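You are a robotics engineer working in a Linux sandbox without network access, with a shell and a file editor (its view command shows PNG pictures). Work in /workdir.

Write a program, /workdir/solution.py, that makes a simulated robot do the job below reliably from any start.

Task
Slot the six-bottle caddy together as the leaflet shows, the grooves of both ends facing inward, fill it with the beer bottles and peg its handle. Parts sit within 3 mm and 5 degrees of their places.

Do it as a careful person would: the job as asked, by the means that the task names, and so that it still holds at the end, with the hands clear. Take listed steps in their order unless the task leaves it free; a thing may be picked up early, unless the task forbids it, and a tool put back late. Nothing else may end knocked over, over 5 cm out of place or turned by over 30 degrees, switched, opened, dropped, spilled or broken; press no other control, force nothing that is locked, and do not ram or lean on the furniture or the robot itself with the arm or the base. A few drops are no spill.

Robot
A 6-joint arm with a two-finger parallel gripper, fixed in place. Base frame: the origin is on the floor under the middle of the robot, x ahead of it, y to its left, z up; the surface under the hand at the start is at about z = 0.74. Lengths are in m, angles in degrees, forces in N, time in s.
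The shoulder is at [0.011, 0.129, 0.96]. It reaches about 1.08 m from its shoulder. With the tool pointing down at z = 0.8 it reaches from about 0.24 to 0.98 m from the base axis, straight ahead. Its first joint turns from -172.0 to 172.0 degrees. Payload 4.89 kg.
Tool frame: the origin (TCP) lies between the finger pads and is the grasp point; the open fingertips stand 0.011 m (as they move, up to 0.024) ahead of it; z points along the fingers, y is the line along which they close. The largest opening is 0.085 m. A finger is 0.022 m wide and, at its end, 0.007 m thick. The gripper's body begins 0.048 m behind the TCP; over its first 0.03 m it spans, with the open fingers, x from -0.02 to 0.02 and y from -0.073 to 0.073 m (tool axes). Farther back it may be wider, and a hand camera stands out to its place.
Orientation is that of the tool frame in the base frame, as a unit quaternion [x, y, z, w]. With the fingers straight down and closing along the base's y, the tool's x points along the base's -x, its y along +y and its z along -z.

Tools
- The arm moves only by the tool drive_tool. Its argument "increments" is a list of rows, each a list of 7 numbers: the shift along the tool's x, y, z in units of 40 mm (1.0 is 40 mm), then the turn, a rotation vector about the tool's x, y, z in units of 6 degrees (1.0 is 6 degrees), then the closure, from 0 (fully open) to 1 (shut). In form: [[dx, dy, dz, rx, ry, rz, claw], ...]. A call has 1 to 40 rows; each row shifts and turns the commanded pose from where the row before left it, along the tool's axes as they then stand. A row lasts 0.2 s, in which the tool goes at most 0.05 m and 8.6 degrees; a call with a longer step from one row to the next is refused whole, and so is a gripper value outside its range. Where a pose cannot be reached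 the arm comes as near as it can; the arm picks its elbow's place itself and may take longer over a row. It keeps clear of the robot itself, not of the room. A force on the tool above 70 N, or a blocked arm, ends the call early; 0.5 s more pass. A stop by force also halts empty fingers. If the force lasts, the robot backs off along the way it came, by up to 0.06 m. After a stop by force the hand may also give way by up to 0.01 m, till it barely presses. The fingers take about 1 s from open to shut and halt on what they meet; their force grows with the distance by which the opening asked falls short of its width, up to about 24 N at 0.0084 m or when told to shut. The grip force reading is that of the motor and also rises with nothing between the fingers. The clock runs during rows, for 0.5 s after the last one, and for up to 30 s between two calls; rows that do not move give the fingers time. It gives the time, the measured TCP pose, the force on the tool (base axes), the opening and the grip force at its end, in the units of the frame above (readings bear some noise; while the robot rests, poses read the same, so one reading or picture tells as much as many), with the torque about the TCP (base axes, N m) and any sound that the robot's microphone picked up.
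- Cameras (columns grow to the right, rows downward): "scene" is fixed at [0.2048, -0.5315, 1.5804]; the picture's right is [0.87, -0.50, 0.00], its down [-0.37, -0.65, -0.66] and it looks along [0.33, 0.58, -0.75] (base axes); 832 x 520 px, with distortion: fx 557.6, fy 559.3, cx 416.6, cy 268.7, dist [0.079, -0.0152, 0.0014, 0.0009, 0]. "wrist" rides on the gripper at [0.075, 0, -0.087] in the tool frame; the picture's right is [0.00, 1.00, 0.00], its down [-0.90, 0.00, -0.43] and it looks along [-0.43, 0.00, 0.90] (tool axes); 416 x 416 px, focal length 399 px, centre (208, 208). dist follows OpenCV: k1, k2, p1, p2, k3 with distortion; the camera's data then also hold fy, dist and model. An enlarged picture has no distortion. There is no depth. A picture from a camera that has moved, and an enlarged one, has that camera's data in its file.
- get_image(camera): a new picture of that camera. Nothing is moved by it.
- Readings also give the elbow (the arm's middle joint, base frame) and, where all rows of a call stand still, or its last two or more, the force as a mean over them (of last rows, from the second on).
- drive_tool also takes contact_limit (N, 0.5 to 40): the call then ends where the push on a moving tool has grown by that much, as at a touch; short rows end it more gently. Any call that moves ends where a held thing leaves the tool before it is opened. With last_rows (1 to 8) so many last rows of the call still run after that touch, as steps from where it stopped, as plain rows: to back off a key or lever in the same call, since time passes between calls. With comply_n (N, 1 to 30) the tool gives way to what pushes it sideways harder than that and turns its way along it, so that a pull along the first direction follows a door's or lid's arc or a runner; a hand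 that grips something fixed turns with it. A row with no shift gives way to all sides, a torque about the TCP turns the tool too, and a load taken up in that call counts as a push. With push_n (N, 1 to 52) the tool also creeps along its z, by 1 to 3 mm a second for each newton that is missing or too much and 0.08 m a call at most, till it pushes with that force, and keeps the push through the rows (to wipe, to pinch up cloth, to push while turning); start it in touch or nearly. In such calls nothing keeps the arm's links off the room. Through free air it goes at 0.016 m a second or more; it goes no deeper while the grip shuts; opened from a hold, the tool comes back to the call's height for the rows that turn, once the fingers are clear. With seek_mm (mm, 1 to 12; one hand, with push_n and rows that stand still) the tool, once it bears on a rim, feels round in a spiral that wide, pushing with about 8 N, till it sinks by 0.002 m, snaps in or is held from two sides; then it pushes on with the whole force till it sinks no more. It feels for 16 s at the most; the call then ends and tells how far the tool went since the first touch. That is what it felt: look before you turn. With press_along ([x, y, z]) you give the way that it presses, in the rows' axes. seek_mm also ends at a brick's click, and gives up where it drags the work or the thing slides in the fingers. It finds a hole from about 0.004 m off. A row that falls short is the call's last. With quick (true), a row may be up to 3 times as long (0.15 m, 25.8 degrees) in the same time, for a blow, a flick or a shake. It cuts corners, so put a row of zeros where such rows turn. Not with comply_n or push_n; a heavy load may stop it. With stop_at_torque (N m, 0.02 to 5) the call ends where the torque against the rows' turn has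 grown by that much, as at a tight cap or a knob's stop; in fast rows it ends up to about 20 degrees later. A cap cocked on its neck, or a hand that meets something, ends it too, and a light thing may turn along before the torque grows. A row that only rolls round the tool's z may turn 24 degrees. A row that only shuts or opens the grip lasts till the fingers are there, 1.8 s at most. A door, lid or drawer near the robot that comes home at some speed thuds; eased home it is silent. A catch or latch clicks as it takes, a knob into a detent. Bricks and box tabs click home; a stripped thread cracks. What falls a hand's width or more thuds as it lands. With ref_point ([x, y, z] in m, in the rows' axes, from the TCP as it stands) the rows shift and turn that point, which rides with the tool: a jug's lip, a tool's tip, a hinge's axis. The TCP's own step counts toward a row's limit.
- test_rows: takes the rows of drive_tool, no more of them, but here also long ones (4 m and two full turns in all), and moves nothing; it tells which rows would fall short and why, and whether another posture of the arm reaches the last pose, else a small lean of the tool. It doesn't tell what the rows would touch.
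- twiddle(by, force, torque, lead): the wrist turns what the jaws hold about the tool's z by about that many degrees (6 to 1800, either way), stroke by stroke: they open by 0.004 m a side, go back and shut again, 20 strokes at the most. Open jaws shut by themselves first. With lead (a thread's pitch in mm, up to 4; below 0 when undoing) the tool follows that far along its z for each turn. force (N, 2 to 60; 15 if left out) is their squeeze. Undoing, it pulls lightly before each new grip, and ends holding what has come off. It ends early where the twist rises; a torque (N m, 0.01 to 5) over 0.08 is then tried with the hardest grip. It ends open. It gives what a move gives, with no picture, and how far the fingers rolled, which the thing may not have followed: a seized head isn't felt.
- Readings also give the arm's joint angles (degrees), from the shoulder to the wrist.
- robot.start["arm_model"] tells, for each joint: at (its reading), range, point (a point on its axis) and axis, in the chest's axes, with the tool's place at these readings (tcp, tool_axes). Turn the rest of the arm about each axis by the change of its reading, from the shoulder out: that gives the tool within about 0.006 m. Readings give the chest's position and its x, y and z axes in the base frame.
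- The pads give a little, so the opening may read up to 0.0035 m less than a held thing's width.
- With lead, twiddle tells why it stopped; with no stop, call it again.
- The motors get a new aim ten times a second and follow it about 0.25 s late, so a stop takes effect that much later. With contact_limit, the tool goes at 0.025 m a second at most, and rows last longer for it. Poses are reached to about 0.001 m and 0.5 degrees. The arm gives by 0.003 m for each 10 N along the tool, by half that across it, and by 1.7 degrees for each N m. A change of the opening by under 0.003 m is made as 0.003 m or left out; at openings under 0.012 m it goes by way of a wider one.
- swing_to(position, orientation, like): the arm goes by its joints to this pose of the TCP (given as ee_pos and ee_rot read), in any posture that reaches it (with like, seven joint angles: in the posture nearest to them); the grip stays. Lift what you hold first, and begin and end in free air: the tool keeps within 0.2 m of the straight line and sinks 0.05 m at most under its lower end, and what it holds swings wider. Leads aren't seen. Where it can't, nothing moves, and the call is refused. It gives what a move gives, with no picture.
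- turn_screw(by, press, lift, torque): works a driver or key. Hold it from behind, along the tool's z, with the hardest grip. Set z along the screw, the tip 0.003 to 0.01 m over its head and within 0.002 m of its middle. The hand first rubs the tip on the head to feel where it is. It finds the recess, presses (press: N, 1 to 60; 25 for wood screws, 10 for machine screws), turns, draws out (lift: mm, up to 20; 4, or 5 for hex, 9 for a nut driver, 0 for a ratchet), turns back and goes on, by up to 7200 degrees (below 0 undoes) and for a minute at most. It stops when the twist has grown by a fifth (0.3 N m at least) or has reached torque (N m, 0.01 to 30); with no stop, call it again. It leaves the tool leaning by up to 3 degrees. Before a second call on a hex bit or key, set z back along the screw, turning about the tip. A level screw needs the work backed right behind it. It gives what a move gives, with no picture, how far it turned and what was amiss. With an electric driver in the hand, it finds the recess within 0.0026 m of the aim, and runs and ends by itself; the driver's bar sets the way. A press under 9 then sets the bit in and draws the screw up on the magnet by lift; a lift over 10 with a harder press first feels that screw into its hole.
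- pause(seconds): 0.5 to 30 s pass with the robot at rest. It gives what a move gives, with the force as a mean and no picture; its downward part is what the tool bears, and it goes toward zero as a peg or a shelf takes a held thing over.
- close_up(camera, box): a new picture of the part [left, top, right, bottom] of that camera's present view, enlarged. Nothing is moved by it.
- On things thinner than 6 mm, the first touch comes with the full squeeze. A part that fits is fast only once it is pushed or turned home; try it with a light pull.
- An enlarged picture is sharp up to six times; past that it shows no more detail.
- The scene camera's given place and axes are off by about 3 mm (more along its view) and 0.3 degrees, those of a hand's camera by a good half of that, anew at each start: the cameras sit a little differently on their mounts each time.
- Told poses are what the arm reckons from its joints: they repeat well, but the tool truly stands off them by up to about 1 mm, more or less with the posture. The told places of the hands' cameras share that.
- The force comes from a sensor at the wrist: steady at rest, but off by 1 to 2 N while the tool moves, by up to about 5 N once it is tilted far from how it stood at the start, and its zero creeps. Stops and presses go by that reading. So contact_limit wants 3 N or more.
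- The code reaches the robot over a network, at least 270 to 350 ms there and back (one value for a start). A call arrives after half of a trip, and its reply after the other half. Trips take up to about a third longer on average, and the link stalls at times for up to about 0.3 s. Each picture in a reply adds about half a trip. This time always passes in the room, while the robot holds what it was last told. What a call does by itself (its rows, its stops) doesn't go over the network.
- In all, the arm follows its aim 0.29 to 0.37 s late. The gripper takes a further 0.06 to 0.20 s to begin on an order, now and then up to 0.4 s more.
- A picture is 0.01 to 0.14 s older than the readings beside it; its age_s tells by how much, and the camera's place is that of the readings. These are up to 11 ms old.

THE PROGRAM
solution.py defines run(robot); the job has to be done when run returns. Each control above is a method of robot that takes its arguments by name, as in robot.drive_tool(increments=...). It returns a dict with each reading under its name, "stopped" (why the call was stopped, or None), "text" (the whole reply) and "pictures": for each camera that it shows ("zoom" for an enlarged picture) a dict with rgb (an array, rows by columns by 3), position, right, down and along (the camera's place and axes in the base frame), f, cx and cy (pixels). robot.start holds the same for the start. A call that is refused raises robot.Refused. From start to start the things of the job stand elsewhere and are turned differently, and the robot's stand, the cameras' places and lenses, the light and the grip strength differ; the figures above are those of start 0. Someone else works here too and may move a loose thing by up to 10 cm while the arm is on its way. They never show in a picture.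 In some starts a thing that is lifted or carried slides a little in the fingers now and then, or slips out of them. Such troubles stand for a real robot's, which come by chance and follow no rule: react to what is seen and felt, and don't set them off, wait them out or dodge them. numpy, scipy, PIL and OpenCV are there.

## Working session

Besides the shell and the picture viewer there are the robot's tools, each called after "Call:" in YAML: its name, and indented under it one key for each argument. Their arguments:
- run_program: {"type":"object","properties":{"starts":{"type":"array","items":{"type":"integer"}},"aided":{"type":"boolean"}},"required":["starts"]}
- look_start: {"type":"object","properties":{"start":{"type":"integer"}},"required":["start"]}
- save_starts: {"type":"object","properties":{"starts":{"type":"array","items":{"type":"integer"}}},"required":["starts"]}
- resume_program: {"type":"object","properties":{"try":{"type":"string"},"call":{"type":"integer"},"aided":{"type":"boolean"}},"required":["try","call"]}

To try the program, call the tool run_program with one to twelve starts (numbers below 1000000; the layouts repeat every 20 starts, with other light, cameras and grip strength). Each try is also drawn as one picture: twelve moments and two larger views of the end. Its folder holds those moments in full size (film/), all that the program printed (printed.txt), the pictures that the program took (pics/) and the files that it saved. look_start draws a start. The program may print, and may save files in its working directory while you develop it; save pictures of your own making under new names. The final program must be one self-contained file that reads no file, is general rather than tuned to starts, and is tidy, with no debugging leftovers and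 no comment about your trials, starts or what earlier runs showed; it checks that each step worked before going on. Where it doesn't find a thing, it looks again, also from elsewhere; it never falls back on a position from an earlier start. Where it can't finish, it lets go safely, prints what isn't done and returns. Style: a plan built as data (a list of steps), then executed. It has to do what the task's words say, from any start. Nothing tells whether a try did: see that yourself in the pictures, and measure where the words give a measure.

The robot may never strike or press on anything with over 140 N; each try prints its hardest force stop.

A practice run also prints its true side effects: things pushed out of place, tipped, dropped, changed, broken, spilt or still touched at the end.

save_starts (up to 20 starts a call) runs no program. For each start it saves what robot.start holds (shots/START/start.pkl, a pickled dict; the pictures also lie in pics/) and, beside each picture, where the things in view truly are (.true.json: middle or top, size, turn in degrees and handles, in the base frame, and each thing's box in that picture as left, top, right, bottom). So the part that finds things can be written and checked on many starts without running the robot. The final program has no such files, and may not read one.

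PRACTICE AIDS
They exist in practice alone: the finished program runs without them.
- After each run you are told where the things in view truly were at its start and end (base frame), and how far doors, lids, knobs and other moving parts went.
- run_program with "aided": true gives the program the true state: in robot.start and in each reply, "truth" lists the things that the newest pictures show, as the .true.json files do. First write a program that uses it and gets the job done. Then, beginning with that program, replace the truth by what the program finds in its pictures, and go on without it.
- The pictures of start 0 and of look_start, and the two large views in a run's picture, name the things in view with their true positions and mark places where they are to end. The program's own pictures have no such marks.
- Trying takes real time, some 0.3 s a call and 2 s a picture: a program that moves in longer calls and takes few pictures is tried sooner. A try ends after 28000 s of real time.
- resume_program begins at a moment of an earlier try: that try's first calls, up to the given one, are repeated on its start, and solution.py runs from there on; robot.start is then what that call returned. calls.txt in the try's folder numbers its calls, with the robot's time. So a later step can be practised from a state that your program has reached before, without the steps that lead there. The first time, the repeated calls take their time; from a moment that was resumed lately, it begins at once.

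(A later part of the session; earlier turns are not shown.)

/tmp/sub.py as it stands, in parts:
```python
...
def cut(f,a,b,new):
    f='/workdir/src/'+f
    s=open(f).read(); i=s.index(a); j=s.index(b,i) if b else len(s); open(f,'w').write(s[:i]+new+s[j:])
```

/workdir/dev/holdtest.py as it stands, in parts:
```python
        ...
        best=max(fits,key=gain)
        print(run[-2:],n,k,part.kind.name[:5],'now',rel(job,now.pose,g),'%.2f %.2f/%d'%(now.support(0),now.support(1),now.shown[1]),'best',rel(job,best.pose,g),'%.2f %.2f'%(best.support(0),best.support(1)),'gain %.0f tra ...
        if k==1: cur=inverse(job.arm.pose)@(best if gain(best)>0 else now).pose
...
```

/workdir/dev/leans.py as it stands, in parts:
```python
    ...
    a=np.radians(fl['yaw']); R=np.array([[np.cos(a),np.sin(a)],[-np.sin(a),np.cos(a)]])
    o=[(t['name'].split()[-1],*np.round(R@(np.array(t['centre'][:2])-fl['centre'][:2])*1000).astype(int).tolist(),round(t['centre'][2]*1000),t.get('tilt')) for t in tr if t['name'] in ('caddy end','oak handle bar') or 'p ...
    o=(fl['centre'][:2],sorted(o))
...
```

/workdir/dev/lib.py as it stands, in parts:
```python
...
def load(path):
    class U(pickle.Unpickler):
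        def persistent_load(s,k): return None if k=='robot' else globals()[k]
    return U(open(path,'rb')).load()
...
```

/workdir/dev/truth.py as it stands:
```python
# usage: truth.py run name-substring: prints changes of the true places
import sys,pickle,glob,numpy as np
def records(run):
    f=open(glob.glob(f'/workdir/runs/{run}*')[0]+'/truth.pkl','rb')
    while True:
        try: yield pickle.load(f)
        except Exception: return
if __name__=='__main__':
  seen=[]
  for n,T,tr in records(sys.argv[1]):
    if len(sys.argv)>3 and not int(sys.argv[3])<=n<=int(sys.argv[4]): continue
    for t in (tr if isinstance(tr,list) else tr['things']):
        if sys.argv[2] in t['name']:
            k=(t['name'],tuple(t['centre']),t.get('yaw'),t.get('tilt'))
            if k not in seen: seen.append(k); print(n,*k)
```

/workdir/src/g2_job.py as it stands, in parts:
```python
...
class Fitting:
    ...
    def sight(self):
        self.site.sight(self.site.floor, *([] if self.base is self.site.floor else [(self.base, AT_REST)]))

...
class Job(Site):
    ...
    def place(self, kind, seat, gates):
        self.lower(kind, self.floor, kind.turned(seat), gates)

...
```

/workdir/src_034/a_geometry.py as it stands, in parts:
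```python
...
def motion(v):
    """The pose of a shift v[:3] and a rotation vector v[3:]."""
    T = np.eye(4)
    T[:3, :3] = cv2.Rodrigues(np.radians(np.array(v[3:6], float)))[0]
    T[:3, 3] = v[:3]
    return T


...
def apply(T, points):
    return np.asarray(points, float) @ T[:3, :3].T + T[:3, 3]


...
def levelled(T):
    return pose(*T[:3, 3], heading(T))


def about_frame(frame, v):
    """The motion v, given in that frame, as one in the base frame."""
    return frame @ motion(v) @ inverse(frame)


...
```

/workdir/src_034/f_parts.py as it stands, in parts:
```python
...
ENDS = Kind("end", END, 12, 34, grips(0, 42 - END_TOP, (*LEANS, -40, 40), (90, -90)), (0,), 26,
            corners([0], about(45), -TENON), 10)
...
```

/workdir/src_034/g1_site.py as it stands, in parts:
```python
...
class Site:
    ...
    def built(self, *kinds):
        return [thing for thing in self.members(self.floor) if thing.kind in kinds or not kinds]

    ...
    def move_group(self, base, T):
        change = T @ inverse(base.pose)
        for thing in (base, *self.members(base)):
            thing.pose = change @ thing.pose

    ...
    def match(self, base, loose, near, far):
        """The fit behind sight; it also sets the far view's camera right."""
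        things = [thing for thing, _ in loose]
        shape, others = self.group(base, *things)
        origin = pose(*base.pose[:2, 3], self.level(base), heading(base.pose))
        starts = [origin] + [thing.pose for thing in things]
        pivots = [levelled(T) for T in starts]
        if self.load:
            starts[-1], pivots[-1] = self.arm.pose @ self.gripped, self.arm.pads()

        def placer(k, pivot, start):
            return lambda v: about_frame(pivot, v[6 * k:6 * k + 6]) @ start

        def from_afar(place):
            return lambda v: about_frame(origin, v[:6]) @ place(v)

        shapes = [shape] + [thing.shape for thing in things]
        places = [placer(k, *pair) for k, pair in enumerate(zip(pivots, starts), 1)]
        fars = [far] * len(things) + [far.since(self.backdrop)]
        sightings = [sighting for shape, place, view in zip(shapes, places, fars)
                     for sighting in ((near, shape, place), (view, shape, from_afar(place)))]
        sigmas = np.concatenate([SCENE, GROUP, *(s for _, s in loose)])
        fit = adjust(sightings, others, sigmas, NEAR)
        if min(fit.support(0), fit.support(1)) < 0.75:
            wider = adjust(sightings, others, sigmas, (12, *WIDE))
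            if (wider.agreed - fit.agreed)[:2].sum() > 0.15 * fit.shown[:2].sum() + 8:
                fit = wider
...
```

```bash
cd /workdir; cat dev/show.py; cat dev/rematch.py; awk '/^STEP 19/{p=1} p' runs/035_start98/log.txt | grep -vE '^   d' | cut -c1-260 | head -50
```

```text
# usage: show.py run n [n ...]: pictures with the last fit that used them
import sys,pickle,glob,cv2,numpy as np
run=glob.glob(f'/workdir/runs/{sys.argv[1]}*')[0]; want=[int(a) for a in sys.argv[2:]]
f=open(run+'/fits.pkl','rb'); last={}
while True:
    try: recs=pickle.load(f)
    except Exception: break
    for n in {n for n,_ in recs}: last[n]=[p for m,p in recs if m==n]
order=[int(l) for l in open(run+'/order.txt')]; files=dict(zip(order[::-1],sorted(glob.glob(run+'/pics/*.png'),key=lambda f:int(f.split('/')[-1].split('_')[0]))[::-1]))
ims=[]; k=1.5 if len(want)<=4 else 1
for n in want:
    im=cv2.imread(files[n]); im=cv2.resize(im,None,fx=k,fy=k,interpolation=cv2.INTER_CUBIC)
    for P,c in zip(last.get(n,[]),[(0,255,0),(255,255,0),(255,0,255)]*9):
        for p in P: cv2.circle(im,(int((p[0]*k-.5)*16),int((p[1]*k-.5)*16)),12,c,-1,cv2.LINE_AA,4)
    cv2.putText(im,str(n),(4,16),0,.5,(0,255,255)); s=416*k/im.shape[0] if im.shape[0]==im.shape[1] else 416*k*1.3/im.shape[1]; im=cv2.resize(im,None,fx=s,fy=s,interpolation=cv2.INTER_AREA); cv=np.zeros((int(416*k)+1,int(416*k*1.3)+2,3),np.uint8); cv[:im.shape[0],:im.shape[1]]=im; ims.append(cv)
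c=2 if len(want)<=4 else 3
c=min(c,len(ims))
while len(ims)%c: ims.append(np.zeros_like(ims[0]))
cv2.imwrite('/workdir/view/p.png',np.vstack([np.hstack(ims[i:i+c]) for i in range(0,len(ims),c)]))
# usage: rematch.py run n [k]: repeats the match of near view n and draws it
import sys; sys.path.insert(0,'/workdir/dev')
exec(open('/workdir/dev/lib.py').read())
def log(*a): pass
def rematch(run,n):
    job,a=load(glob.glob(f'/workdir/runs/{run}*')[0]+f'/match{n}.pkl')
    sup=job.match(*a); return job,a,sup
if __name__=='__main__':
    ims=[]
    for n in sys.argv[2:]:
        job,(base,loose,near,far),sup=rematch(sys.argv[1],int(n))
        print(n,np.round(sup,2),job.load and vector(inverse(pose(z=14))@job.gripped@inverse(job.load[1])@pose(z=14)))
        things=[t for t,_ in loose]; sh,oth=job.group(base,*things)
        B=[(sh,base.pose)]+[(t.shape,t.pose) for t in things]
        for v in (near,far): ims.append(cv2.resize(draw(v,B,2,B+oth),(640,640)))
    write('p',grid(ims,2))
STEP 19 handle, second end call 610 real 1107 cpu 76
  fit [612, 613] [-3.48 -0.33 -0.46  0.03 -0.03 -0.01] [-0.05  0.12  0.01 -0.02 -0.31  0.01] [ 0.07 -0.03 -0.01 -0.04  0.12  0.04] sup [0.96 0.83 0.86 0.9  0.95 0.85] [158 615  55 206 124 199] 0.3s
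  fit [616, 617] [-1.51  0.26  0.34 -0.   -0.01 -0.12] [-0.04 -0.12  0.01  0.06 -0.4   0.02] [ 0.08  0.29 -0.   -0.12  0.71 -0.01] [-0.05 -0.01 -0.01 -0.04 -0.02  0.  ] sup [0.87 0.78 0.66 0.65 0.66 0.6  0.98 0.97] [ 68 368  59 207 107 196 169 273] 0.4s
  holes [1.14 2.36] [-95.82  -0.11  -0.04  -0.06  -0.19   0.12]
  fit [619] [ 0.01 -0.05  0.    0.   -0.02 -0.02] sup [0.98] [171] 0.0s
  fit [621] [-0.19  0.2   0.    0.   -0.03 -0.  ] sup [0.96] [165] 0.0s
  fit [623, 624] [-1.13 -0.03  0.45 -0.   -0.    0.04] [-0.03  0.04  0.   -0.01 -0.39  0.  ] [ 0.08 -0.02 -0.02 -0.01  0.46  0.05] [ 0.32  0.07 -0.12  0.   -0.07 -0.29] sup [0.84 0.82 0.   0.66 0.78 0.52 0.96 0.72] [ 59 360   4 204 119 188 124 196] 0.4s
  align 625 [ 0.37  0.55 -0.09]
  advance 39.0 -> 39.6
  fit [627, 628] [ 0.11  0.52  0.4  -0.   -0.    0.09] [ 0.   -0.08  0.    0.02 -0.11 -0.02] [ 0.02 -0.02 -0.    0.    0.23  0.01] [ 0.23  0.09 -0.13  0.01 -0.12 -0.14] sup [0.66 0.88 0.53 0.49 0.   0.58 0.97 0.81] [ 71 352  47 175   0 211 151 189] 0.5s
  fit [627, 628] [ 1.54  0.52  0.47 -0.    0.01  0.1 ] [-0.01 -0.05 -0.    0.02  0.03  0.02] [ 0.01 -0.04 -0.    0.01  0.04  0.01] [ 0.45  0.09 -0.1   0.   -0.03 -0.15] sup [0.71 0.9  0.51 0.52 0.   0.51 0.97 0.71] [ 75 329  47 175   0 211 150 188] 0.6s
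  align 630 [ 0.17 -0.13  0.42]
  feel [] level 34.0 left 16.8 miss [-16.79  -0.29   0.22] felt [0. 0. 0. 0. 0. 0.]
  advance 0.0 -> 0.1
  fit [643, 644] [-0.45  0.13  0.04 -0.   -0.   -0.18] [-0.15 -0.06  0.01  0.03 -1.29  0.05] [ 0.01 -0.05 -0.    0.01  0.31 -0.  ] [-0.08  0.08 -0.01  0.   -0.11 -0.  ] sup [0.7  0.81 0.58 0.45 0.   0.59 0.95 0.89] [ 44 369  49 139   0 240  99 126] 0.5s
  fit [643, 644] [ 2.11 -0.08  0.5  -0.    0.   -0.18] [-0.16 -0.02  0.01  0.02 -1.37  0.05] [ 0.01 -0.05 -0.    0.01  0.08  0.  ] [ 0.21  0.09 -0.02  0.    0.05 -0.02] sup [0.74 0.71 0.6  0.5  0.   0.57 0.96 0.81] [ 44 336  47 139   0 240  99 130] 0.6s
  holes [ 5.74 11.36] [[0.37 0.34 1.77]]
  align 648 [0.38 0.29 1.18]
  fit [650, 651] [-0.1  -0.04  0.27 -0.   -0.01 -0.05] [-0.01 -0.06  0.01  0.03 -0.61  0.04] [ 0.02 -0.08 -0.    0.02  0.35  0.01] [-0.12  0.11  0.03  0.   -0.28  0.03] sup [0.68 0.82 0.59 0.43 0.   0.6  0.97 0.86] [ 43 359  53 140   0 233  95 126] 0.4s
  fit [650, 651] [ 2.6  -0.24  0.44 -0.    0.01  0.07] [-0.05 -0.03  0.    0.03 -0.65  0.05] [ 0.01 -0.07 -0.    0.02  0.09 -0.01] [0.2  0.11 0.03 0.   0.01 0.02] sup [0.59 0.74 0.57 0.51 0.   0.55 0.97 0.76] [ 38 326  53 140   0 239  96 170] 0.6s
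  holes [6.14 8.95] [[-0.03  0.34  0.16]]
  align 651 [-0.03  0.34  0.16]
  fit [653, 654] [ 0.03 -0.18  0.3  -0.   -0.    0.04] [-0.03 -0.03  0.01  0.02 -0.74  0.  ] [ 0.02 -0.05 -0.    0.02  0.26  0.  ] [-0.08  0.11  0.02  0.   -0.14  0.03] sup [0.66 0.8  0.54 0.47 0.   0.55 0.97 0.88] [ 46 357  53 142   0 236  95 128] 0.6s
  fit [653, 654] [ 2.89 -0.28  0.44 -0.    0.01  0.09] [-0.06 -0.02  0.    0.02 -0.76  0.02] [ 0.01 -0.05 -0.    0.01 -0.04  0.  ] [0.26 0.11 0.03 0.   0.11 0.01] sup [0.69 0.8  0.53 0.49 0.   0.51 0.97 0.73] [ 39 328  53 142   0 237  95 173] 1.3s
  holes [5.93 8.64] [[-0.07  0.35  0.06]]
  align 654 [-0.07  0.35  0.06]
  fit [656, 657] [-0.52  0.21  0.14 -0.   -0.01 -0.04] [-0.03  0.02  0.    0.01 -0.66  0.  ] [ 0.03 -0.08 -0.    0.02  0.47 -0.  ] [-0.07  0.09  0.05 -0.   -0.19  0.02] sup [0.53 0.83 0.55 0.42 0.   0.56 0.97 0.85] [ 45 361  54 142   0 241  95 128] 0.4s
  fit [656, 657] [ 2.3  -0.08  0.42 -0.    0.01  0.05] [-0.06 -0.04  0.    0.03 -0.67  0.03] [ 0.01 -0.08 -0.01  0.02  0.18 -0.  ] [0.28 0.1  0.03 0.   0.03 0.  ] sup [0.67 0.83 0.56 0.48 0.   0.56 0.97 0.81] [ 40 329  54 142   0 241  97 172] 0.5s
  holes [5.2  9.14] [[-0.02  0.1  -0.1 ]]
  align 657 [-0.02  0.1  -0.1 ]
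  fit [659, 660] [-0.15 -0.05  0.12 -0.   -0.    0.02] [ 0.02  0.01 -0.    0.01  0.15 -0.  ] [ 0.03 -0.05 -0.    0.01  0.38  0.  ] [0.04 0.09 0.03 0.   0.   0.02] sup [0.59 0.84 0.49 0.47 0.   0.58 0.97 0.88] [ 44 352  57 142   0 236  93 127] 0.4s
  fit [659, 660] [ 1.77 -0.2   0.47 -0.    0.   -0.01] [-0.07 -0.03  0.01  0.03 -0.9   0.01] [ 0.01 -0.05 -0.    0.01  0.06  0.  ] [ 0.27  0.09  0.03 -0.    0.24  0.01] sup [0.62 0.82 0.53 0.47 0.   0.55 0.97 0.73] [ 40 329  53 142   0 237  97 128] 0.5s
  holes [5.72 6.34] [[ 0.03 -0.12 -0.04]]
  align 660 [ 0.03 -0.12 -0.04]
  fit [664, 665] [-0.55 -0.4   0.24 -0.   -0.01 -0.03] [-0.04 -0.07  0.    0.03 -0.55  0.01] [ 0.03 -0.06 -0.    0.02  0.3  -0.  ] [ 0.36 -0.2   0.03 -0.    0.02  0.02] sup [0.7  0.83 0.56 0.57 0.   0.56 0.98 0.89] [ 61 364  95 155   0 237 132 146] 0.4s
  fit [664, 665] [-0.08 -0.39  0.45 -0.   -0.   -0.03] [-0.07  0.01 -0.    0.   -0.57  0.03] [-0.   -0.07 -0.01  0.02 -0.15 -0.  ] [-1.26 -0.19  0.   -0.    0.01  0.01] sup [0.62 0.85 0.56 0.48 0.   0.52 0.98 0.87] [ 61 366  93 162   0 238 132 146] 0.5s
  holes [7.28 8.24] [ 1.39 -0.36 -0.29 -0.12 -0.18  0.29]
TROUBLE 665 Trouble('the handle and the ends do not sit in their places')
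  fit [670, 671] [-0.19 -0.01  0.34 -0.01  0.    0.02] [-0.03 -0.1   0.01  0.05 -0.67  0.01] [ 0.01 -0.08 -0.01  0.03  0.33 -0.01] sup [0.82 0.86 0.54 0.53 0.   0.58] [129 490  90 162   0 241] 0.3s
  fit [674, 675] [ 0.21  0.05  0.39 -0.   -0.   -0.01] [-0.02 -0.06  0.01  0.04 -0.59  0.02] [ 0.02 -0.07 -0.    0.02  0.43 -0.  ] [-0.01  0.09  0.   -0.01 -0.02 -0.02] sup [0.7  0.83 0.59 0.55 0.   0.54 0.98 0.9 ] [ 60 355  92 162   0 241 136 144] 0.4s
  fit [674, 675] [ 0.74  0.13  0.46 -0.   -0.   -0.  ] [-0.02 -0.03  0.01  0.03 -0.6   0.02] [ 0.03 -0.08 -0.    0.02  0.12 -0.  ] [-0.63  0.12 -0.   -0.01 -0.18 -0.05] sup [0.61 0.77 0.59 0.42 0.   0.58 0.98 0.88] [ 58 356  92 163   0 241 136 145] 0.5s
  holes [7.27 7.89] [ 1.21 -0.42 -0.36 -0.01  0.09  0.33]
  fit [677] [ 0.    0.04  0.    0.   -0.    0.  ] sup [0.98] [132] 0.0s
  fit [679] [ 0.    0.02  0.    0.   -0.   -0.02] sup [0.98] [130] 0.0s
  fit [681, 682] [-0.37  0.08  0.25 -0.   -0.    0.02] [-0.04 -0.06  0.01  0.01 -0.68  0.03] [ 0.02 -0.06 -0.    0.02  0.3  -0.  ] [ 0.14  0.03  0.    0.    0.07 -0.05] sup [0.6  0.83 0.69 0.45 0.   0.57 0.97 0.87] [ 48 360  53 142   0 239  95 124] 0.4s
  fit [681, 682] [ 1.09  0.11  0.32 -0.    0.    0.01] [-0.04  0.07  0.   -0.01 -0.7   0.02] [ 0.02 -0.07 -0.    0.02  0.15 -0.  ] [ 0.33  0.04  0.01  0.    0.15 -0.07] sup [0.74 0.85 0.63 0.5  0.   0.57 0.97 0.84] [ 44 332  53 142   0 241  95 127] 0.7s
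  advance 0.0 -> -1.5
  fit [683, 684] [ 0.72 -0.07  0.29 -0.01 -0.    0.03] [-0.02 -0.07  0.01  0.02 -0.51 -0.01] [ 0.03 -0.04 -0.    0.01  0.41 -0.  ] [-0.04  0.04  0.01  0.   -0.   -0.03] sup [0.66 0.8  0.55 0.56 0.   0.54 0.97 0.91] [ 47 357  51 141   0 236  95 124] 0.4s
  fit [683, 684] [ 1.41  0.01  0.38 -0.   -0.   -0.02] [-0.02 -0.06  0.    0.02 -0.56 -0.01] [ 0.03 -0.07 -0.    0.02  0.23  0.  ] [ 0.25  0.06  0.02  0.    0.1  -0.05] sup [0.49 0.68 0.56 0.44 0.   0.55 0.97 0.81] [ 39 328  51 142   0 241  95 127] 0.5s
  holes [7.05 9.3 ] [[ 0.94 -0.47 -0.38]]
```

```bash
cd /workdir; OMP_NUM_THREADS=1 python3 dev/rematch.py 035_start98 664 612
```

```text
664 [0.57 0.56 0.94] None
612 [0.91 0.9 ] None
```

View /workdir/view/p.png

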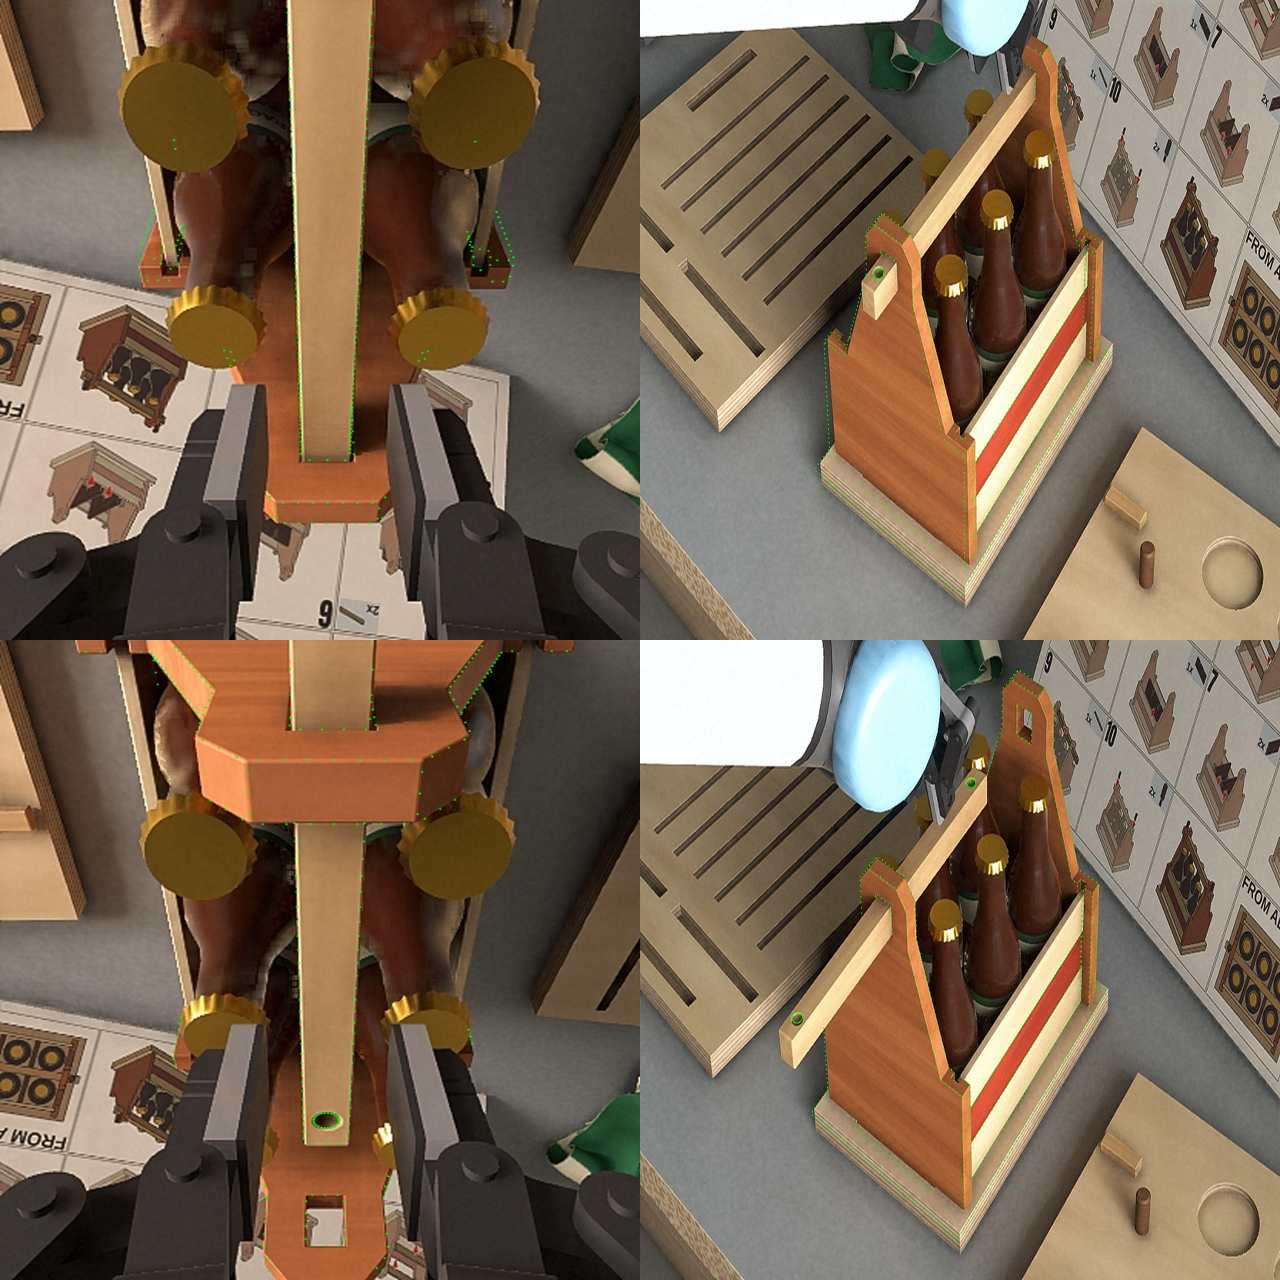

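```bash
cd /workdir; awk '/^STEP 17/{p=1} /^STEP 19/{p=0} p' runs/035_start98/log.txt | grep -vE '^   d' | cut -c1-230 | tail -22; cat > /tmp/drift.py <<'E'
import sys; sys.path.insert(0,'/workdir/dev')
exec(open('/workdir/dev/lib.py').read())
from truth import records
import os
for R in sorted(glob.glob('/workdir/runs/03[45]*')):
    run=os.path.basename(R); tr={}
    for n,T,t in records(run):
        for x in t:
            if x['name']=='caddy floor': tr[n]=x
    out=[]
    for i in (9,12,18,19,20,21,22):
        if not os.path.exists(f'{R}/state{i}.pkl'): continue
        job,n=load(f'{R}/state{i}.pkl')
        k=max([m for m in tr if m<=n],default=None)
        d=inverse(job.floor.pose)@np.r_[np.array(tr[k]['centre'])*1000,1]
        out.append('%5.1f,%4.1f'%(d[0],d[1]))
    print(run[4:],*out)
E
OMP_NUM_THREADS=1 python3 /tmp/drift.py
```

```text
  fit [561, 562] [ 0.01  0.08  0.   -0.01  0.02 -0.01] [ 0.09  0.02  0.14  0.   -0.01 -0.  ] sup [0.83 0.97 0.89 0.79] [293 637 130  58] 0.4s
  align 562 [0.29 0.29 0.68]
  feel [] level 84.0 left 75.4 miss [ 0.55  0.23 75.35] felt [0. 0. 0. 0. 0. 0.]
  advance 8.0 -> 7.2
  fit [566, 567] [0.2  0.09 0.36 0.01 0.03 0.05] [ 0.13 -0.06  0.16 -0.1  -0.09 -0.  ] sup [0.8  0.97 0.9  0.4 ] [281 637  68   2] 0.2s
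  align 569 [ 0.15 -0.19 -0.4 ]
  feel [] level 3.0 left 7.6 miss [ 0.15 -0.19  7.6 ] felt [0. 0. 0. 0. 0. 0.]
  advance 0.0 -> 1.1
  fit [573, 574] [ 0.    0.21 -0.08  0.    0.05 -0.04] [ 0.27  1.01  0.08  0.02  0.   -0.  ] sup [0.85 0.98 0.87 0.69] [528 843  93  10] 0.3s
  placed [ 0.34  0.14  0.5   0.03 -0.02  0.04] floor [699.92  77.4  758.12  -0.     0.05   7.02]
STEP 18 handle, first end call 574 real 1034 cpu 70
  choose [ 642.43 -104.91  789.85] grip [1] roll -35
  fit [577, 578] [-1.43  0.19 -0.55 -0.02  0.   -0.04] sup [0.75 0.77] [269 576] 0.2s
  fit [579] [-0.2   0.02 -0.04  0.    0.   -0.  ] sup [0.98] [242] 0.1s
  fit [581] [-0.    0.14 -0.04  0.    0.    0.04] sup [0.98] [156] 0.0s
  fit [586, 587] [-0.12 -0.32  0.12  0.   -0.01 -0.09] [-0.13  0.13 -0.1   0.    0.05 -0.02] sup [0.9  0.95 0.98 0.79] [105 792 120 292] 0.3s
  fit [589, 590] [ 0.09  0.31 -0.08 -0.   -0.   -0.02] [ 0.08 -0.    0.01 -0.    0.08 -0.01] sup [0.85 0.93 0.98 0.71] [ 31 789 120 262] 0.3s
  align 591 [-0.13 -0.06 -0.12]
  feel [] level 238.6 left 220.6 miss [-220.65    0.06    0.38] felt [0. 0. 0. 0. 0. 0.]
  advance 102.3 -> 101.0
  fit [604, 605] [ 0.35  0.05  0.41 -0.    0.   -0.06] [-0.02 -0.02  0.    0.01 -0.25 -0.  ] [ 0.17  0.05  0.02 -0.02  0.93 -0.04] [-0.19  0.04 -0.06  0.01  0.06 -0.02] sup [0.92 0.84 0.   0.94 0.89 0.78 0.96 0.98] [ 83 349   0 20
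  fit [607, 608] [-0.5  -0.24  0.31 -0.    0.    0.07] [ 0.    0.01 -0.   -0.    0.06 -0.01] [ 0.17 -0.06  0.01  0.01  0.31 -0.07] [-0.04  0.02 -0.04  0.    0.08 -0.01] sup [0.97 0.86 0.   0.97 0.93 0.97 0.96 0.87] [ 86 351   0 20
start80  -0.7, 0.6   0.0, 0.3  -0.3, 0.2  -0.0, 0.1  -1.3,-0.5  -0.4, 0.7   0.3,-0.3
start81  -0.2, 0.5
start82   1.3, 1.4  -0.0, 1.5   0.9, 0.1   1.2, 0.6   0.3, 0.0  -0.0, 0.8   0.4, 0.4
start83   0.2,-0.9   1.3,-1.3   1.0,-1.0   1.1,-1.4  -0.3,-1.2   0.7,-1.0   1.5,-0.9
start84  -0.1, 0.3  -0.3, 0.6  -0.6, 0.3   0.3, 0.4   1.0, 0.5  -0.0, 0.1  -0.7, 0.1
start85  -0.6, 1.0   0.1,-0.3  -0.2, 0.3  -0.2, 0.9  -0.0, 0.6  -0.6, 1.1  -0.1, 1.6
start86  -0.1, 0.2   0.2,-0.1   0.2, 0.1   1.1,-0.3  -0.0,-0.6   0.2,-0.0   2.1,-0.3
start87  -0.7,-0.5   0.1,-0.2   0.7, 0.1  -1.7,-0.1  -0.2,-1.0  -0.3,-0.6   0.7,-0.3
start88   0.1, 1.9  -0.4, 2.5   0.9, 1.8   0.9, 1.8  -1.5, 0.9  -0.3, 0.7   0.4, 1.3
start89  -0.1,-0.3   0.5, 0.1   0.3,-0.5   0.1,-0.5   0.1,-0.3  -0.4,-0.3   1.4,-0.4
start90   0.7, 1.6   0.6, 0.5   1.0, 1.1  -0.4, 1.1   0.2, 0.8   0.3, 0.4   1.5, 1.3
start91   0.2,-1.1  -1.8,-1.5  -0.3,-0.7   0.1,-1.2   0.4,-1.6   0.7,-1.4   0.4,-1.6
start102   1.0,-0.4   0.1,-0.1   1.0, 0.1   5.6, 0.1   0.9,-0.1   0.1, 0.3   1.0,-0.6
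start104  -0.4, 0.7  -2.5, 0.8  -1.7, 0.7  -2.4, 0.0  -1.8, 0.2  -2.4, 0.6  -3.8,-0.5
start106  -0.1,-0.3   0.6,-0.3
start108  -1.6, 0.3  -0.2,-1.5  -0.7,-0.0  -0.8,-0.1  -0.9,-0.8  -1.0,-0.5  -0.7,-0.3
start92  -0.2, 0.8   0.2, 0.8  -0.3, 0.9   0.4, 0.8   0.8, 0.9  -0.1, 1.3   0.5, 1.2
start93   0.5, 0.1   0.8, 0.1   0.3, 0.2   0.3, 0.3   0.5,-0.2   0.4,-0.2   0.2,-0.2
start94  -0.4, 1.0
start95  -0.4, 0.6   1.5, 0.1   0.2, 1.2   0.8, 0.8  -0.1, 0.9   1.0, 1.1   1.0, 1.1
start96   1.2,-0.1   1.2,-0.4   1.1, 0.4   0.4,-0.8   1.2,-0.8   0.7,-0.8   1.4, 0.1
start97
start98  -0.2,-0.5  -0.5,-1.0   0.0,-0.4   0.2,-0.2
start99  -0.3,-0.5  -0.1,-0.5  -0.6,-0.5  -0.3,-0.6  -1.6,-1.4  -0.9,-1.2  -0.1,-0.5
```

```bash
cd /workdir; cp -r src src_035; cat /tmp/sub.py; cat > /tmp/e1.py <<'E'
import sys; sys.path.insert(0,'/tmp')
from sub import *
cut('g1_site.py','        starts = [origin] + [thing.pose for thing in things]','        fars = [far] * len(things)','''
        def group(v):
            return origin @ motion(v[6:12])

        def placer(k, thing):
            if self.load and thing is self.load[0]:
                pads, held = self.arm.pads(), self.arm.pose @ self.gripped
                return lambda v: about_frame(pads, v[k:k + 6]) @ held
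            rest = inverse(base.pose) @ thing.pose
            return lambda v: group(v) @ about_frame(levelled(rest), v[k:k + 6]) @ rest

        def from_afar(place):
            return lambda v: about_frame(origin, v[:6]) @ place(v)

        shapes = [shape] + [thing.shape for thing in things]
        places = [group] + [placer(12 + 6 * k, thing) for k, thing in enumerate(things)]
''')
E
python3 /tmp/e1.py; grep -n "def match" -A32 src/g1_site.py
```

```text
def sub(f,a,b):
    f='/workdir/src/'+f if not f.startswith('/') else f
    s=open(f).read(); assert s.count(a)==1,(f,a,s.count(a)); open(f,'w').write(s.replace(a,b))
def cut(f,a,b,new):
    f='/workdir/src/'+f
    s=open(f).read(); i=s.index(a); j=s.index(b,i) if b else len(s); open(f,'w').write(s[:i]+new+s[j:])
196:    def match(self, base, loose, near, far):
197-        """The fit behind sight; it also sets the far view's camera right."""
198-        things = [thing for thing, _ in loose]
199-        shape, others = self.group(base, *things)
200-        origin = pose(*base.pose[:2, 3], self.level(base), heading(base.pose))
201-
202-        def group(v):
203-            return origin @ motion(v[6:12])
204-
205-        def placer(k, thing):
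206-            if self.load and thing is self.load[0]:
207-                pads, held = self.arm.pads(), self.arm.pose @ self.gripped
208-                return lambda v: about_frame(pads, v[k:k + 6]) @ held
209-            rest = inverse(base.pose) @ thing.pose
210-            return lambda v: group(v) @ about_frame(levelled(rest), v[k:k + 6]) @ rest
211-
212-        def from_afar(place):
213-            return lambda v: about_frame(origin, v[:6]) @ place(v)
214-
215-        shapes = [shape] + [thing.shape for thing in things]
216-        places = [group] + [placer(12 + 6 * k, thing) for k, thing in enumerate(things)]
217-        fars = [far] * len(things) + [far.since(self.backdrop)]
218-        sightings = [sighting for shape, place, view in zip(shapes, places, fars)
219-                     for sighting in ((near, shape, place), (view, shape, from_afar(place)))]
220-        sigmas = np.concatenate([SCENE, GROUP, *(s for _, s in loose)])
221-        fit = adjust(sightings, others, sigmas, NEAR)
222-        if min(fit.support(0), fit.support(1)) < 0.75:
223-            wider = adjust(sightings, others, sigmas, (12, *WIDE))
224-            if (wider.agreed - fit.agreed)[:2].sum() > 0.15 * fit.shown[:2].sum() + 8:
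225-                fit = wider
226-        if base is self.floor and fit.support(0) + fit.support(1) < 1.1:
227-            raise Missing("the caddy is not where it was", base)
228-        poses = [place(fit.values) for place in places]
```

```bash
cd /workdir; cat > dev/replay.py <<'E'
# usage: replay.py run: repeats the sightings of the floor from step 18 on, carrying the floor's estimate along
import sys; sys.path.insert(0,'/workdir/dev')
exec(open('/workdir/dev/lib.py').read())
from truth import records
import os,re
def log(*a): pass
def replay(run,verbose):
    R='/workdir/runs/'+run
    if not os.path.exists(R+'/state19.pkl'): return
    n0=load(R+'/state18.pkl')[1]; tr={n:t for n,T,t in records(run)}
    ns=sorted(int(re.findall(r'\d+',os.path.basename(f))[0]) for f in glob.glob(R+'/match*.pkl'))
    floor=None; errs=[]; olds=[]; le=[]; fl=None
    for n in [n for n in ns if n>n0][:45]:
        job,(base,loose,near,far)=load(f'{R}/match{n}.pkl')
        if base is not job.floor: continue
        for m in (n,n+1):
            for x in tr.get(m,[]):
                if x['name']=='caddy floor': fl=x
        true=np.r_[np.array(fl['centre'])*1000,1]
        olds.append((inverse(base.pose)@true)[0])
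        if floor is not None: job.move_group(base,floor)
        far.camera=job.arm.scene_fix@far.told
        job.views=lambda *a:(near,far); job.new_hold=lambda *a:False
        try: job.sight(base,*[l for l in loose if l[0].kind is not ENDS and not(job.load and l[0] is job.load[0])])
        except Trouble as e: print(n,e); continue
        floor=base.pose; errs.append((inverse(floor)@true)[0])
        te=sorted((inverse(floor)@np.r_[np.array(x['centre'])*1000,1])[0]-errs[-1] for x in tr.get(n+1,[]) if x['name']=='caddy end')
        mine=sorted(apply(inverse(floor)@e.pose,[0,0,94])[0] for e in job.built(ENDS))
        if len(te)==2: le.append(np.array(mine)-te)
        if verbose: print(n,'%.1f %.1f'%(olds[-1],errs[-1]),np.round(te,1),np.round(mine,1))
    print(run,'floor err old %.1f new %.1f'%(np.abs(olds).max(),np.abs(errs).max()),'ends centre err',np.abs(le).max(0) if le else None,flush=True)
for run in sys.argv[1:]: replay(run,len(sys.argv)==2)
E
export OMP_NUM_THREADS=1; time python3 dev/replay.py 035_start98 | head -30
```

```text
586 0.0 0.2 [-101.7  102.7] [-102.   102.5]
589 0.2 0.1 [-101.7  102.7] [-102.   102.5]
604 0.1 -0.8 [-98.7 103.8] [-99.7 103.6]
607 -0.3 -0.6 [-98.7 103.8] [-99.8 103.5]
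612 0.2 -0.9 [-101.6  103.9] [-102.   103.6]
616 3.7 -0.4 [-101.6  103.9] [-101.8  103.8]
623 5.2 -0.6 [-101.7  103.8] [-101.8  103.2]
627 6.3 -0.6 [-101.7  102.7] [-102.4  102.3]
643 6.2 -0.2 [-101.7  102.8] [-102.2  102.4]
650 6.7 -0.6 [-101.7  102.8] [-102.2  102.3]
653 6.8 -0.6 [-101.7  102.8] [-102.4  102.3]
656 6.7 -0.6 [-102.7  102.8] [-103.2  102.4]
659 7.3 -1.0 [-102.7  102.8] [-102.9  102.1]
664 7.4 -0.6 [-101.7  102.7] [-102.3  102.5]
670 8.0 -0.5 [-101.7  102.7] [-102.2  102.3]
674 8.2 -0.4 [-101.7  102.7] [-102.3  102.4]
681 7.9 -0.6 [-101.7  102.7] [-102.4  102.2]
683 8.3 -0.7 [-101.7  102.7] [-102.3  102.1]
687 7.6 -0.7 [-101.7  102.8] [-102.3  102.2]
690 7.8 -0.3 [-103.7  102.8] [-104.5  102.1]
693 8.1 -0.5 [-103.7  102.8] [-104.   102.4]
696 8.0 -0.5 [-103.7  102.8] [-103.9  102.5]
701 8.0 -0.3 [-101.7  102.9] [-102.3  102. ]
707 8.3 0.1 [-101.7  102.8] [-102.1  102.2]
711 8.5 0.2 [-101.7  102.8] [-102.2  102.2]
718 8.6 0.1 [-101.7  102.7] [-102.4  102.3]
720 7.8 0.0 [-101.7  102.7] [-102.4  102.2]
724 7.8 -0.3 [-104.7  102.7] [-105.   102.6]
727 7.2 -0.3 [-103.7  102.7] [-104.1  101.9]
730 6.6 -0.1 [-104.7  102.7] [-104.4  102.5]
real	0m48.444s
user	0m44.848s
sys	0m3.017s
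```

```bash
cd /workdir; export OMP_NUM_THREADS=1; (python3 dev/replay.py $(ls runs | grep -v start98) > /tmp/replay.txt 2>&1 &) ; for f in runs/03[45]*/log.txt; do awk -v f=$f '/^STEP/{s=$2} /advance 0.0 ->/{if($4>2.2 && s<18) print f, s, $0}' $f; done; sed -n '/^STEP 9 /,/^STEP 10 /p' runs/035_start95/log.txt | grep -c .
```

```text
runs/034_start82/log.txt 15   advance 0.0 -> 2.9
runs/034_start84/log.txt 9   advance 0.0 -> 3.8
runs/034_start84/log.txt 10   advance 0.0 -> 4.1
runs/034_start91/log.txt 8   advance 0.0 -> 2.3
runs/034_start91/log.txt 16   advance 0.0 -> 3.2
runs/035_start102/log.txt 11   advance 0.0 -> 3.6
runs/035_start93/log.txt 10   advance 0.0 -> 2.3
runs/035_start95/log.txt 9   advance 0.0 -> 3.3
runs/035_start95/log.txt 10   advance 0.0 -> 2.4
runs/035_start95/log.txt 11   advance 0.0 -> 2.9
runs/035_start99/log.txt 3   advance 0.0 -> 3.2
42
```

```bash
cd /workdir; export OMP_NUM_THREADS=1; st(){ sed -n "/^STEP $2 /,/^STEP $(($2+1)) /p" runs/$1/log.txt | tail -${3:-10} | cut -c1-170; }; st 034_start84 9 11; st 034_start84 10 9; st 035_start102 11 9; st 035_start99 3 9; python3 dev/truth.py 034_start84 "divider" 280 420 | cut -c1-120 | tail -12
```

```text
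   d328 t676 r4 [748.5 124.6 827.6] F [-0.1 -0.2 -0.1] M [-0.01  0.    0.02] w8.8    
  align 328 [ 0.54  0.08 -0.57  0.54 -0.55 -0.36]
   d329 t678 r2 [748.2 125.7 821.2] F [-0.9 -0.1  1.8] M [-0.1   0.02 -0.1 ] w8.8    
  feel [] level 6.0 left 4.1 miss [-0.21 -0.11  3.45 -0.22 -0.1   4.67] felt [0. 0. 0. 0. 0. 0.]
   d330 t679 r8 [748.4 125.6 820.9] F [-0.5 -0.2  0.8] M [ 0.02 -0.02 -0.  ] w9.2 {'contact_limit': 8} stopped in row 5: the force on the tool changed by as much a {'stop
  advance 0.0 -> 3.8
   d331 t681 r1 [748.4 125.6 820.9] F [-0.6 -0.3  0.6] M [-0.    0.02 -0.  ] w26.4    
   d332 t683 r6 [749.  126.1 865.5] F [ 0.1 -0.2 -0.1] M [-0.01  0.04  0.  ] w26.4    
  fit [333, 334] [ 0.69 -0.1   0.35  0.02  0.   -0.02] [0.52 0.15 0.03 0.   0.   0.35] sup [0.98 0.97 0.86 0.44] [319 789 247  35] 0.3s
  placed [ 0.66 -0.18 -0.2  -0.   -0.01  0.37] floor [748.83 140.44 758.63   0.01   0.02  92.59]
STEP 10 short divider call 334 real 694 cpu 50
  feel [] level 30.0 left 20.5 miss [-0.13  0.23 20.36 -0.13  0.16 20.57] felt [0. 0. 0. 0. 0. 0.]
   d360 t737 r12 [781.1 108.  831.2] F [-1.  -1.   0.6] M [-0.03  0.07  0.01] w8.8 {'contact_limit': 5} stopped in row 8: the force on the tool changed by as much a {'sto
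   d361 t738 r8 [781.1 108.1 830.9] F [-0.5 -0.9  0. ] M [-0.   -0.03  0.01] w8.8 {'contact_limit': 5} stopped in row 4: the force on the tool changed by as much a {'stop
  advance 0.0 -> 4.1
   d362 t740 r1 [781.1 108.1 830.9] F [-0.5 -0.7 -0.3] M [-0.04 -0.01  0.03] w18.0    
   d363 t742 r6 [801.5 109.1 870.5] F [-1.1 -1.1 -0.6] M [-0.02 -0.02 -0.  ] w18.0    
  fit [364, 365] [ 0.89 -0.22  0.77  0.03  0.03  0.09] [ 1.72  0.37 -0.05 -0.   -0.   -0.03] sup [0.93 0.94 0.95 0.25] [448 940 116  32] 0.3s
  placed [ 1.55 -0.46 -0.88  0.03 -0.03 -0.11] floor [748.35 140.84 759.05  -0.     0.04  92.67]
STEP 11 short divider call 365 real 751 cpu 53
  feel [] level 30.0 left 21.2 miss [ 0.02  0.32 21.15  0.01  0.36 21.32] felt [0. 0. 0. 0. 0. 0.]
   d361 t702 r12 [734.3 115.6 831.6] F [-0.1 -0.3  1.3] M [ 0.02  0.2  -0.01] w8.9 {'contact_limit': 5} stopped in row 7: the force on the tool changed by as much a {'sto
   d362 t703 r8 [734.6 115.4 830.6] F [ 0.2 -0.3 -0.4] M [ 0.02 -0.02 -0.  ] w8.9 {'contact_limit': 5} stopped in row 5: the force on the tool changed by as much a {'stop
  advance 0.0 -> 3.6
   d363 t705 r1 [734.7 115.4 830.8] F [ 0.1 -0.5  0.1] M [0.03 0.02 0.01] w18.2    
   d364 t707 r6 [753.2 115.9 871.7] F [-0.3  0.2 -0.1] M [ 0.03  0.   -0.02] w18.2    
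  fit [365, 366] [ 0.31  0.08 -0.36  0.01 -0.01  0.05] [-0.44  0.25  0.07  0.    0.   -0.07] sup [0.81 0.96 0.93 0.22] [522 871 117  29] 0.3s
  placed [-0.35 -0.11  0.16  0.01 -0.01 -0.12] floor [705.88  80.88 758.16   0.02   0.    92.73]
STEP 12 bottle call 366 real 701 cpu 47
  feel [] level 90.0 left 81.3 miss [ 0.08  0.25 81.29  0.08 -0.12 81.25] felt [0. 0. 0. 0. 0. 0.]
   d109 t241 r27 [725.4 107.7 794. ] F [-0.6  0.3  0.4] M [-0.01 -0.02  0.01] w6.0 {'contact_limit': 5} stopped in row 24: the force on the tool changed by as much  {'sto
   d110 t242 r8 [724.9 107.9 794. ] F [-0.8  0.4  0.7] M [ 0.05 -0.07 -0.01] w6.0 {'contact_limit': 5} stopped in row 4: the force on the tool changed by as much a {'stop
  advance 0.0 -> 3.2
   d111 t244 r1 [724.9 108.1 794. ] F [-0.3  0.4 -0.4] M [0.01 0.   0.01] w22.1    
   d112 t246 r6 [724.9 108.8 838.7] F [-0.8  0.5 -0.1] M [ 0.01 -0.01 -0.01] w22.1    
  fit [113, 114] [-0.18 -0.11  0.1  -0.    0.02  0.02] [-0.   -0.11  0.01 -0.    0.   -0.  ] sup [0.92 0.97 0.95 0.74] [211 603 162  16] 0.5s
  placed [-0.13  0.1   0.18  0.01 -0.01 -0.02] floor [660.67 138.38 758.44  -0.02   0.02  87.77]
STEP 4 maple slat call 114 real 250 cpu 28
345 short divider (0.619, 0.516, 0.797) -91.0 0
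347 short divider (0.751, 0.106, 0.986) -178.0 3
350 short divider (0.75, 0.106, 0.888) -178.0 1
356 short divider (0.749, 0.106, 0.822) -178.0 1
364 short divider (0.749, 0.106, 0.791) -178.0 2
374 short divider (0.618, 0.37, 0.797) -91.0 0
376 short divider (0.747, 0.174, 1.011) -177.0 0
379 short divider (0.748, 0.174, 0.889) -178.0 0
385 short divider (0.746, 0.174, 0.823) -178.0 0
397 long divider (0.748, 0.14, 0.785) 92.0 0
397 short divider (0.749, 0.107, 0.788) -178.0 0
397 short divider (0.747, 0.174, 0.788) -178.0 0
```

```bash
cd /workdir; grep -h -A2 "  seek" runs/03[45]*/log.txt | grep -E "seek|advance" | cut -c1-60; grep -h -A7 "  seek" runs/03[45]*/log.txt | grep -oE "(It|it|The|the) (sank|felt|went|was)[^\"]{0,160}" | head; cat /tmp/replay.txt
```

```text
  seek -0.041242268140806004 [[ 0.41  1.01 -1.14]
  seek -0.10860667904041321 [[ 1.03 -0.84 -0.78]
  seek 0.3519059873091379 [[-0.35 -1.2   1.53]
  seek -1.0078348764181158 [[-0.63 -1.26 -1.22]
  seek -0.28559391476971996 [[ 0.67  0.89 -1.28]
  seek 0.36366534700135134 [[-0.34  2.27  3.05]
  seek -0.09954668160744973 [[-0.43 -1.16 -0.21]
  seek -0.9249647470053262 [[-2.63 -0.27  1.71]
  seek -0.9710581719559244 [[-0.5  -2.71 -1.21]
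```

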